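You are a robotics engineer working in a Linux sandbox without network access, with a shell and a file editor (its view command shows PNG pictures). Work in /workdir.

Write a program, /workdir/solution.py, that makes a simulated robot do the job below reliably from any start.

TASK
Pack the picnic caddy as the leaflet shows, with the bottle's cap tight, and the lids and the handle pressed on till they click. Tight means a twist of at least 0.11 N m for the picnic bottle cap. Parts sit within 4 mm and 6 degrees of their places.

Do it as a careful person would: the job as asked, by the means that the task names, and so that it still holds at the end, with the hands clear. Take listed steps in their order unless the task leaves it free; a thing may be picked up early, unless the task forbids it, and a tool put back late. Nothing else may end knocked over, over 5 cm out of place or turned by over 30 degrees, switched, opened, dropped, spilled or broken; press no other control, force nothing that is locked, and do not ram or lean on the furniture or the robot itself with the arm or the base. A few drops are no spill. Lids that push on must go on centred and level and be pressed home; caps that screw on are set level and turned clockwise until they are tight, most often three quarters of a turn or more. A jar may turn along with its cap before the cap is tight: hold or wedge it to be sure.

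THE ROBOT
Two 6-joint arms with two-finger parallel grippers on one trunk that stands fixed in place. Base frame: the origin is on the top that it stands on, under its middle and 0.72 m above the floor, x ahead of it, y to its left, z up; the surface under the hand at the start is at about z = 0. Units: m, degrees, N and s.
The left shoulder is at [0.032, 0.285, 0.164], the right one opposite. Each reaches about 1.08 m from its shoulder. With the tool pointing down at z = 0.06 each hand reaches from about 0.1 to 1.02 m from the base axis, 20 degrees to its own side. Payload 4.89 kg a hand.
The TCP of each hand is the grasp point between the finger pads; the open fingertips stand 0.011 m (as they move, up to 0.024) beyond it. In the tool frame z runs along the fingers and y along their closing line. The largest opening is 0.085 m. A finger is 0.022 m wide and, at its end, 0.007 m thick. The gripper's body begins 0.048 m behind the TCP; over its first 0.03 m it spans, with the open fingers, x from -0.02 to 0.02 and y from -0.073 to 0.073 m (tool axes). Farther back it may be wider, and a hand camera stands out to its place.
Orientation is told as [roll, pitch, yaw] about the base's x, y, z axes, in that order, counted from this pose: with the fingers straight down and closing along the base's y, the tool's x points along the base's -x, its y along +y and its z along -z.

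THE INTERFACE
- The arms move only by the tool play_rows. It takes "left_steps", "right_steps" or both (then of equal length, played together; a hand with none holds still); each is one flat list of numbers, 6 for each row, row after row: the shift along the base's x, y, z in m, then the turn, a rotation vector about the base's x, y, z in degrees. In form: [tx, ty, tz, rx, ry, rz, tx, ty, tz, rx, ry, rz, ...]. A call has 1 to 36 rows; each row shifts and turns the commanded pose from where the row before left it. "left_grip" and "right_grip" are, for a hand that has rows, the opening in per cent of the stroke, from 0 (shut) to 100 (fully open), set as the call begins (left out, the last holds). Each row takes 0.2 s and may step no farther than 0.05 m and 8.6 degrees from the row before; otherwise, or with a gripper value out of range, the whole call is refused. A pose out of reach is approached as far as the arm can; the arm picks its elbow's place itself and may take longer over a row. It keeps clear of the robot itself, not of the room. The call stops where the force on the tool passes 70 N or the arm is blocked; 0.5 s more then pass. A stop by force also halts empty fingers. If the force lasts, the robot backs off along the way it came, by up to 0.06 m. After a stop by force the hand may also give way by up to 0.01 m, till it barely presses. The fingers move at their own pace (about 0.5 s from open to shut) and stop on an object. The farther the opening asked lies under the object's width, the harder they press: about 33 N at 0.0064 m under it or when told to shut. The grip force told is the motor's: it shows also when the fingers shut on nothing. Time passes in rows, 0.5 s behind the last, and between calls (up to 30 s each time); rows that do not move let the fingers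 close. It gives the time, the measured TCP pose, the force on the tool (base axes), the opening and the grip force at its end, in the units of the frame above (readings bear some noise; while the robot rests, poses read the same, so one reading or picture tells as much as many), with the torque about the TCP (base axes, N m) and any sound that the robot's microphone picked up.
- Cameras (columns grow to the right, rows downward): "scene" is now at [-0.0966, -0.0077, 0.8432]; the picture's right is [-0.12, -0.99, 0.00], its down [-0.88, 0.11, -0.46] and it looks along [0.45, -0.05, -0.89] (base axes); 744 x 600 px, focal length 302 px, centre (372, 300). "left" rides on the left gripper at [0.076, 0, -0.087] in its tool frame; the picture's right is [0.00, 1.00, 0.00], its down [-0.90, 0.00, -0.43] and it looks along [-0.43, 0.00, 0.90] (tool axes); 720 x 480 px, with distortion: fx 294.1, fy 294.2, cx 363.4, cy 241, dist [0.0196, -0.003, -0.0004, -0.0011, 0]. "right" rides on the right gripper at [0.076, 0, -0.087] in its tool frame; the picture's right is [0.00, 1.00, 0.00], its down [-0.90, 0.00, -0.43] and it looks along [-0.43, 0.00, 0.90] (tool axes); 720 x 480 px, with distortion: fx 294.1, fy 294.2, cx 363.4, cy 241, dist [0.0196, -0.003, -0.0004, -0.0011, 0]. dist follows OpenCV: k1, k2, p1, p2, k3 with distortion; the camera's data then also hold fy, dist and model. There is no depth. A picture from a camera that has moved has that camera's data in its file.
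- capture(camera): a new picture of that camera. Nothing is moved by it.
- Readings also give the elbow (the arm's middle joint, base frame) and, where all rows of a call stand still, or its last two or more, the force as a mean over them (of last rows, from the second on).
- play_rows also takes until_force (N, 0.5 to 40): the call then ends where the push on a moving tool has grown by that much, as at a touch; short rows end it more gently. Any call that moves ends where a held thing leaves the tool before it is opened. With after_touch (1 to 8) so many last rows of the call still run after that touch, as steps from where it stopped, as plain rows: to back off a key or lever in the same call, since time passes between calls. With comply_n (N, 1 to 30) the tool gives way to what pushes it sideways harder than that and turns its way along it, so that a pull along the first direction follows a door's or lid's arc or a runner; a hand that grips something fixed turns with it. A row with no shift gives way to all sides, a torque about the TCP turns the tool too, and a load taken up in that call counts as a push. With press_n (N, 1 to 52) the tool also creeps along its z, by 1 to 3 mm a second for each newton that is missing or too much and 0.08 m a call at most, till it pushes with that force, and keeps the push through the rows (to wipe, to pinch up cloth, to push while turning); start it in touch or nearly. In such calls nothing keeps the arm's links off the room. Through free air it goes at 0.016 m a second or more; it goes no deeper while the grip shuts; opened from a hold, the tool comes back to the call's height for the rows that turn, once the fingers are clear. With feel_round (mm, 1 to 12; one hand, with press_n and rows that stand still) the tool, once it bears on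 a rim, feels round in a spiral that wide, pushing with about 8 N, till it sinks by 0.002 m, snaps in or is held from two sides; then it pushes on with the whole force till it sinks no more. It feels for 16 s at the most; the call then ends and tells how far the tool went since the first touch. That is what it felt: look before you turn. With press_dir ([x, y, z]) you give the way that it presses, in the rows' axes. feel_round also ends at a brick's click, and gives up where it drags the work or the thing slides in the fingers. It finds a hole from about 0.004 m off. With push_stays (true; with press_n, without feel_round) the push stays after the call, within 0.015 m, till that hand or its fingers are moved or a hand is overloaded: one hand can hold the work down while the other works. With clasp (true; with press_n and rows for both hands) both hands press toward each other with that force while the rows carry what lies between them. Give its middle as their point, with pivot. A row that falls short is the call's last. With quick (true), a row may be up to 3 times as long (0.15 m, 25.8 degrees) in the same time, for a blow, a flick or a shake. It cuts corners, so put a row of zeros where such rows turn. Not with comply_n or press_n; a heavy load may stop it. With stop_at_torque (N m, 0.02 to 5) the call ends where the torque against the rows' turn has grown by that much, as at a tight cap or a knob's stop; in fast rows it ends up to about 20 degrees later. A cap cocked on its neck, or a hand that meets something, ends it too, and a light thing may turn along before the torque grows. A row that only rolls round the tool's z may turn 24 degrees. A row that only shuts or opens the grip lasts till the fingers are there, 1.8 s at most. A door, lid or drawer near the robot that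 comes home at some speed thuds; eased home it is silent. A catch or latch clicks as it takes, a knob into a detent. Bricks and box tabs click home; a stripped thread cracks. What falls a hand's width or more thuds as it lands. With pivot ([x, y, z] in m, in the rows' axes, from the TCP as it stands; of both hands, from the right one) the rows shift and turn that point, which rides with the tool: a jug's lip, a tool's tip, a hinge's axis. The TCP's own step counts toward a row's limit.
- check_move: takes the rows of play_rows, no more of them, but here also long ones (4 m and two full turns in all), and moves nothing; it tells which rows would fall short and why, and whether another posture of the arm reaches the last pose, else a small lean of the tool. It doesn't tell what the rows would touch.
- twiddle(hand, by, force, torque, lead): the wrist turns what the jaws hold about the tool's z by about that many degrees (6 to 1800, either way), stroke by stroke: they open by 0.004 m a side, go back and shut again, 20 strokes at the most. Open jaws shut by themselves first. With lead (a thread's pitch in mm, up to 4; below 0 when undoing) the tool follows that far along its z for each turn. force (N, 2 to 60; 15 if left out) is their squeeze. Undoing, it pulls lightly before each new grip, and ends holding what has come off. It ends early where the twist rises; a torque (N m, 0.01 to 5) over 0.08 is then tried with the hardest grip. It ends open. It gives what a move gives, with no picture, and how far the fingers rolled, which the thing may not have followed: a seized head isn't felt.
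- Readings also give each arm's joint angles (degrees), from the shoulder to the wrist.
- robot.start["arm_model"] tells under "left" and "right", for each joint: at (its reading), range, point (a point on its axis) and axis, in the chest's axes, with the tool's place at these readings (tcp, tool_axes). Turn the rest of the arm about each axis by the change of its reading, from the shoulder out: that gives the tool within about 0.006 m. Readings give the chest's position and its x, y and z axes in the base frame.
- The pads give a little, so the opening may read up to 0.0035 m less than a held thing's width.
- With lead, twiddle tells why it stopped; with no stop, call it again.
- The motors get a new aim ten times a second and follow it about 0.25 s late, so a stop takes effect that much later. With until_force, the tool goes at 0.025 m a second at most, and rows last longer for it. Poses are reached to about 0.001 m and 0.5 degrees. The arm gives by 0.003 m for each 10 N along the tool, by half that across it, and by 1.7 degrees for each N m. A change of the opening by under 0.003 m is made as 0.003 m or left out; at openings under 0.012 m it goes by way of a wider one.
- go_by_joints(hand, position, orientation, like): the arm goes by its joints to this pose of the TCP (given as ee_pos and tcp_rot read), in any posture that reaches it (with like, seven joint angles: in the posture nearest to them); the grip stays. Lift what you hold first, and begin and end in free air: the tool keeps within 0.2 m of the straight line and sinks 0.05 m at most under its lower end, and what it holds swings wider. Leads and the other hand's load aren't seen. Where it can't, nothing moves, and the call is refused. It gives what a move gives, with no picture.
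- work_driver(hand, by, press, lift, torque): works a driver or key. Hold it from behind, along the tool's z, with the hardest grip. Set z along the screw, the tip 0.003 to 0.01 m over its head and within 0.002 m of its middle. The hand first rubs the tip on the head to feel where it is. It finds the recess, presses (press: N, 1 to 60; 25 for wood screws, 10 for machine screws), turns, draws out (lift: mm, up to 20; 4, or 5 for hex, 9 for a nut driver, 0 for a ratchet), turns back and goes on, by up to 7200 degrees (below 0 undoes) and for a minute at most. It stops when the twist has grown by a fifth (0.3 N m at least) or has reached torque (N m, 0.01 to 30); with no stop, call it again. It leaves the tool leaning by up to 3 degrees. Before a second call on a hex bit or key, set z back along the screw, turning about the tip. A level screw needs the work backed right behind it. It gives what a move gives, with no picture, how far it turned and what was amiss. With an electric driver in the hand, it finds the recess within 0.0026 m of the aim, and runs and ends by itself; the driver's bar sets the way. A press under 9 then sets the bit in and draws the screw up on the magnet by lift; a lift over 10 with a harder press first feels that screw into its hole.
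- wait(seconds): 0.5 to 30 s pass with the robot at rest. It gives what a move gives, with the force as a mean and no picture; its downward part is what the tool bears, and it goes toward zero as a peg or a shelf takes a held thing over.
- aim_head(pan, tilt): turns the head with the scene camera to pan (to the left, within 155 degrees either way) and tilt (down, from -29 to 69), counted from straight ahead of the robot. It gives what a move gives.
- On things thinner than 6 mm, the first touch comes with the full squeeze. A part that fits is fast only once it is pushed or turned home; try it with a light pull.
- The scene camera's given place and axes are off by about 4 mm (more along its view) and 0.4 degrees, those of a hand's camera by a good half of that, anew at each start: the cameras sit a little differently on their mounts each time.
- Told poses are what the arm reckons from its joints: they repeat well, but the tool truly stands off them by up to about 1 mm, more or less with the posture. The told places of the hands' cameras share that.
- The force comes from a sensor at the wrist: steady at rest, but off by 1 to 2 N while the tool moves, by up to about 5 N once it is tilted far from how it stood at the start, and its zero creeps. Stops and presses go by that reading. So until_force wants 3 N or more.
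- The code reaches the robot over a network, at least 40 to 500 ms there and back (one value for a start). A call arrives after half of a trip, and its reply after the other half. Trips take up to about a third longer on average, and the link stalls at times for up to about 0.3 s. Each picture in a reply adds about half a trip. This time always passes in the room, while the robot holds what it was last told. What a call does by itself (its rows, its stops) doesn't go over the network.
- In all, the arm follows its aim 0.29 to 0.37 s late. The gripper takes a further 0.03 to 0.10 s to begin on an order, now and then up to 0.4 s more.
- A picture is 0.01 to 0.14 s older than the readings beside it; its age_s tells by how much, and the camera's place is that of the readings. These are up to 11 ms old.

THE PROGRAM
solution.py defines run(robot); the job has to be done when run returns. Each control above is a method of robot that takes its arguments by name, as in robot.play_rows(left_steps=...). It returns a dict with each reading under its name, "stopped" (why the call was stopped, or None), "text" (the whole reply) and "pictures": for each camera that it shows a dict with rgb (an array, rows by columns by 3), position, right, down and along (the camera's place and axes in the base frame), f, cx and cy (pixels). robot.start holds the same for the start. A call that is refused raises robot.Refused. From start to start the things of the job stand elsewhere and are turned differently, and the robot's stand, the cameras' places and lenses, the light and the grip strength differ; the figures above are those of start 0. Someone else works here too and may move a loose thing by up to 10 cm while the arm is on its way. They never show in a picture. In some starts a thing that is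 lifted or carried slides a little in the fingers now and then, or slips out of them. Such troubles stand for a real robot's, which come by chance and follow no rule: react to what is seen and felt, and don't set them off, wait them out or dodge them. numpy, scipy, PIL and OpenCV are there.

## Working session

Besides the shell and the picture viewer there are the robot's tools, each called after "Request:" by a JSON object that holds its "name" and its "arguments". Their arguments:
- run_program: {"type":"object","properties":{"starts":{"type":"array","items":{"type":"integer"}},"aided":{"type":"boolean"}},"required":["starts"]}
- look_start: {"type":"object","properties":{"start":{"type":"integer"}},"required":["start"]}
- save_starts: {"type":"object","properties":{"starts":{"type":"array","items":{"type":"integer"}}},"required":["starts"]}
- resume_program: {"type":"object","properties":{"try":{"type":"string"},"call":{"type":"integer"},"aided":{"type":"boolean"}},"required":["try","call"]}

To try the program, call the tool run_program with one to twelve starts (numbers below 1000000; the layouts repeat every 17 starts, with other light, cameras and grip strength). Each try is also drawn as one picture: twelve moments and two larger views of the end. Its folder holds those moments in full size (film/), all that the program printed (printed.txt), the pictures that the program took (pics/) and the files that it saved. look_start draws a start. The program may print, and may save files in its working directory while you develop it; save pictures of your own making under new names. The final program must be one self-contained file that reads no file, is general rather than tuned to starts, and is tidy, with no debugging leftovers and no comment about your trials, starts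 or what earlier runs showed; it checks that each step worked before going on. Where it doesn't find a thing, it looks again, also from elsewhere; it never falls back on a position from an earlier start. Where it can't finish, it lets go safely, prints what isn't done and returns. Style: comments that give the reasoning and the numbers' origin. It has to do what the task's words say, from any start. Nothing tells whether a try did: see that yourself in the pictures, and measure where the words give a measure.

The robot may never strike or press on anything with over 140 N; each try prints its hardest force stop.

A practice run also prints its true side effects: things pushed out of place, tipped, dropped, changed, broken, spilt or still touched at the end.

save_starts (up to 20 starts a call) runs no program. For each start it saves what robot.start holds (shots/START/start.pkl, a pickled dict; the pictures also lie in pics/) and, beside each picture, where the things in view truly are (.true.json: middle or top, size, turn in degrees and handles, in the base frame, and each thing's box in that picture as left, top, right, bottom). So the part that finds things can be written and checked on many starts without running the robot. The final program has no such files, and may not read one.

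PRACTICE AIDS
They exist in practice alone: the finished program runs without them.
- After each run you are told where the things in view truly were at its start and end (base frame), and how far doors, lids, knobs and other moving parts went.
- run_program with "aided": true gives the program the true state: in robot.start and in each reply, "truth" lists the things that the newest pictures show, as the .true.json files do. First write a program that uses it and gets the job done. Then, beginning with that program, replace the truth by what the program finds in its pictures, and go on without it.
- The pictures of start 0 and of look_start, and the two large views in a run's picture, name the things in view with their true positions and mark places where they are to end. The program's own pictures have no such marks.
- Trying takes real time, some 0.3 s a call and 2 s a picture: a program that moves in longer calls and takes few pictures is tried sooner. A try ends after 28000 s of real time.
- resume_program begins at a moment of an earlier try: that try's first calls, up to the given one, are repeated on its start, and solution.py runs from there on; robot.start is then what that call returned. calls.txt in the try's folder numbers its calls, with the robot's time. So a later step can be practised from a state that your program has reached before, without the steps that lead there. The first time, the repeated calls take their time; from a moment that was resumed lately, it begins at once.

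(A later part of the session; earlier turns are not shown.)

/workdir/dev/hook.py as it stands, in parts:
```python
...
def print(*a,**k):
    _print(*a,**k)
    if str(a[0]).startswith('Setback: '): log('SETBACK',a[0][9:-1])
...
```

```bash
cd /workdir && cmp solution.py dev/final_v5.py && echo same && wc -l solution.py && python -c "import ast;ast.parse(open('solution.py').read());print('parses')" && grep -nE "open\(|pickle|imwrite|truth|np\.load|\.save\(" solution.py | head; ls runs | tail -14; ls runs/056_start254
```

```text
same
2107 solution.py
parses
053_start242
054_start227
055_start246
055_start247
055_start248
055_start249
055_start250
055_start251
056_start252
056_start253
056_start254
056_start255
056_start256
056_start259
calls.txt
film
film.png
pics
printed.txt
solution.py
```

View /workdir/runs/056_start254/film.png

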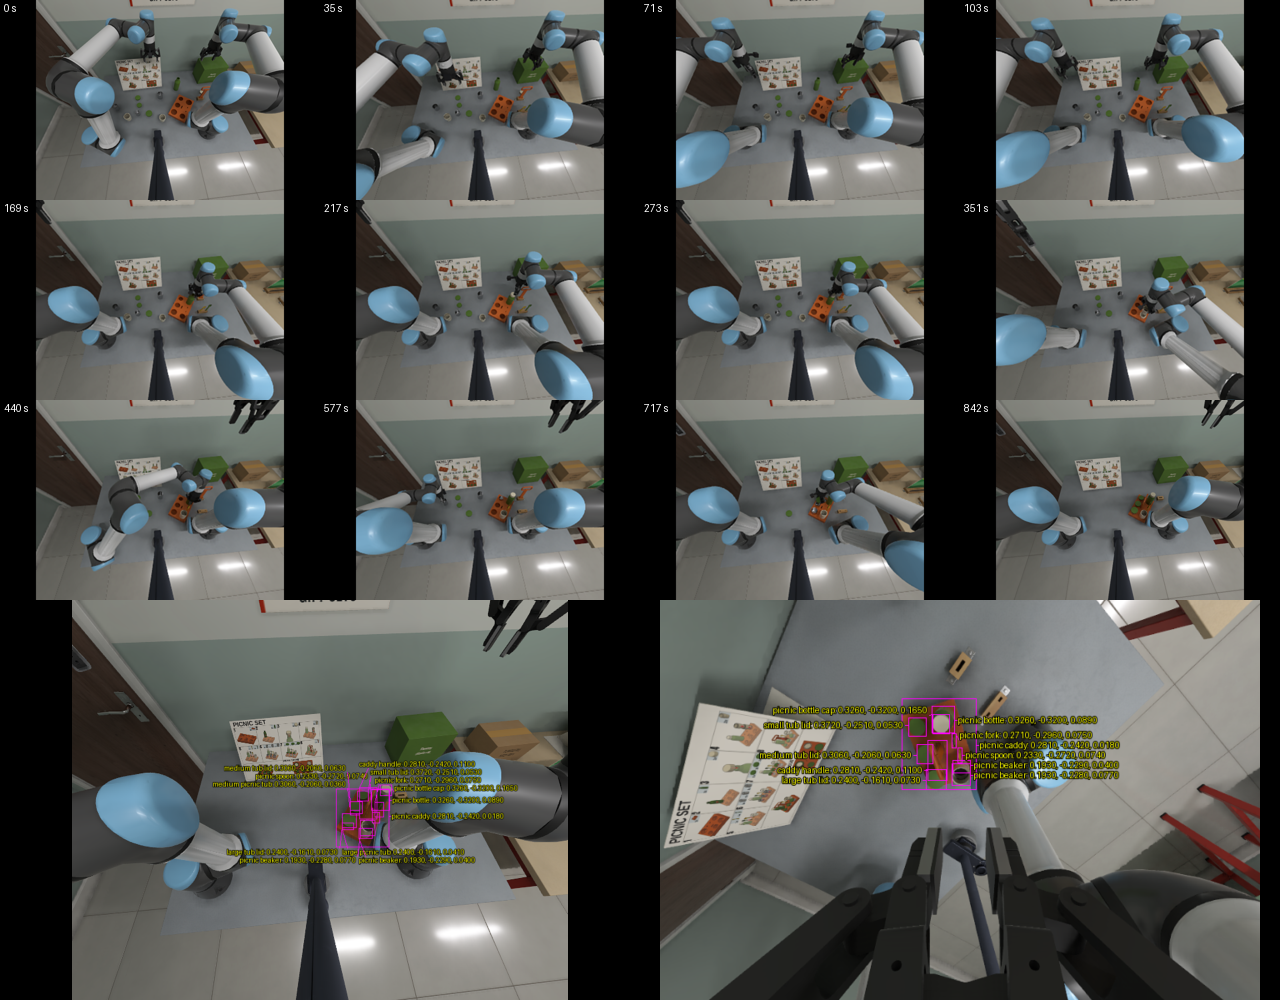

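```bash
cd /workdir && for d in runs/055_* runs/056_*; do echo "== $d $(cmp -s $d/solution.py solution.py && echo same-build)"; cat $d/printed.txt | cut -c1-200 | head -20; done
```

```text
== runs/055_start246 same-build
Setback: the beaker is not where it was.
The caddy is packed.
== runs/055_start247 same-build
The caddy is packed.
== runs/055_start248 same-build
The caddy is packed.
== runs/055_start249 same-build
The caddy is packed.
== runs/055_start250 same-build
Setback: the beaker has slipped out of the fingers.
The caddy is packed.
== runs/055_start251 same-build
Setback: the small tub is not where it was.
The caddy is packed.
== runs/056_start252 same-build
The caddy is packed.
== runs/056_start253 same-build
Setback: the fork has slipped out of the fingers.
The caddy is packed.
== runs/056_start254 same-build
Setback: the medium tub has slipped out of the fingers.
Setback: the medium tub has slipped out of the fingers.
The caddy is packed.
== runs/056_start255 same-build
Setback: the beaker is not where it was.
The caddy is packed.
== runs/056_start256 same-build
The caddy is packed.
== runs/056_start259 same-build
The caddy is packed.
```

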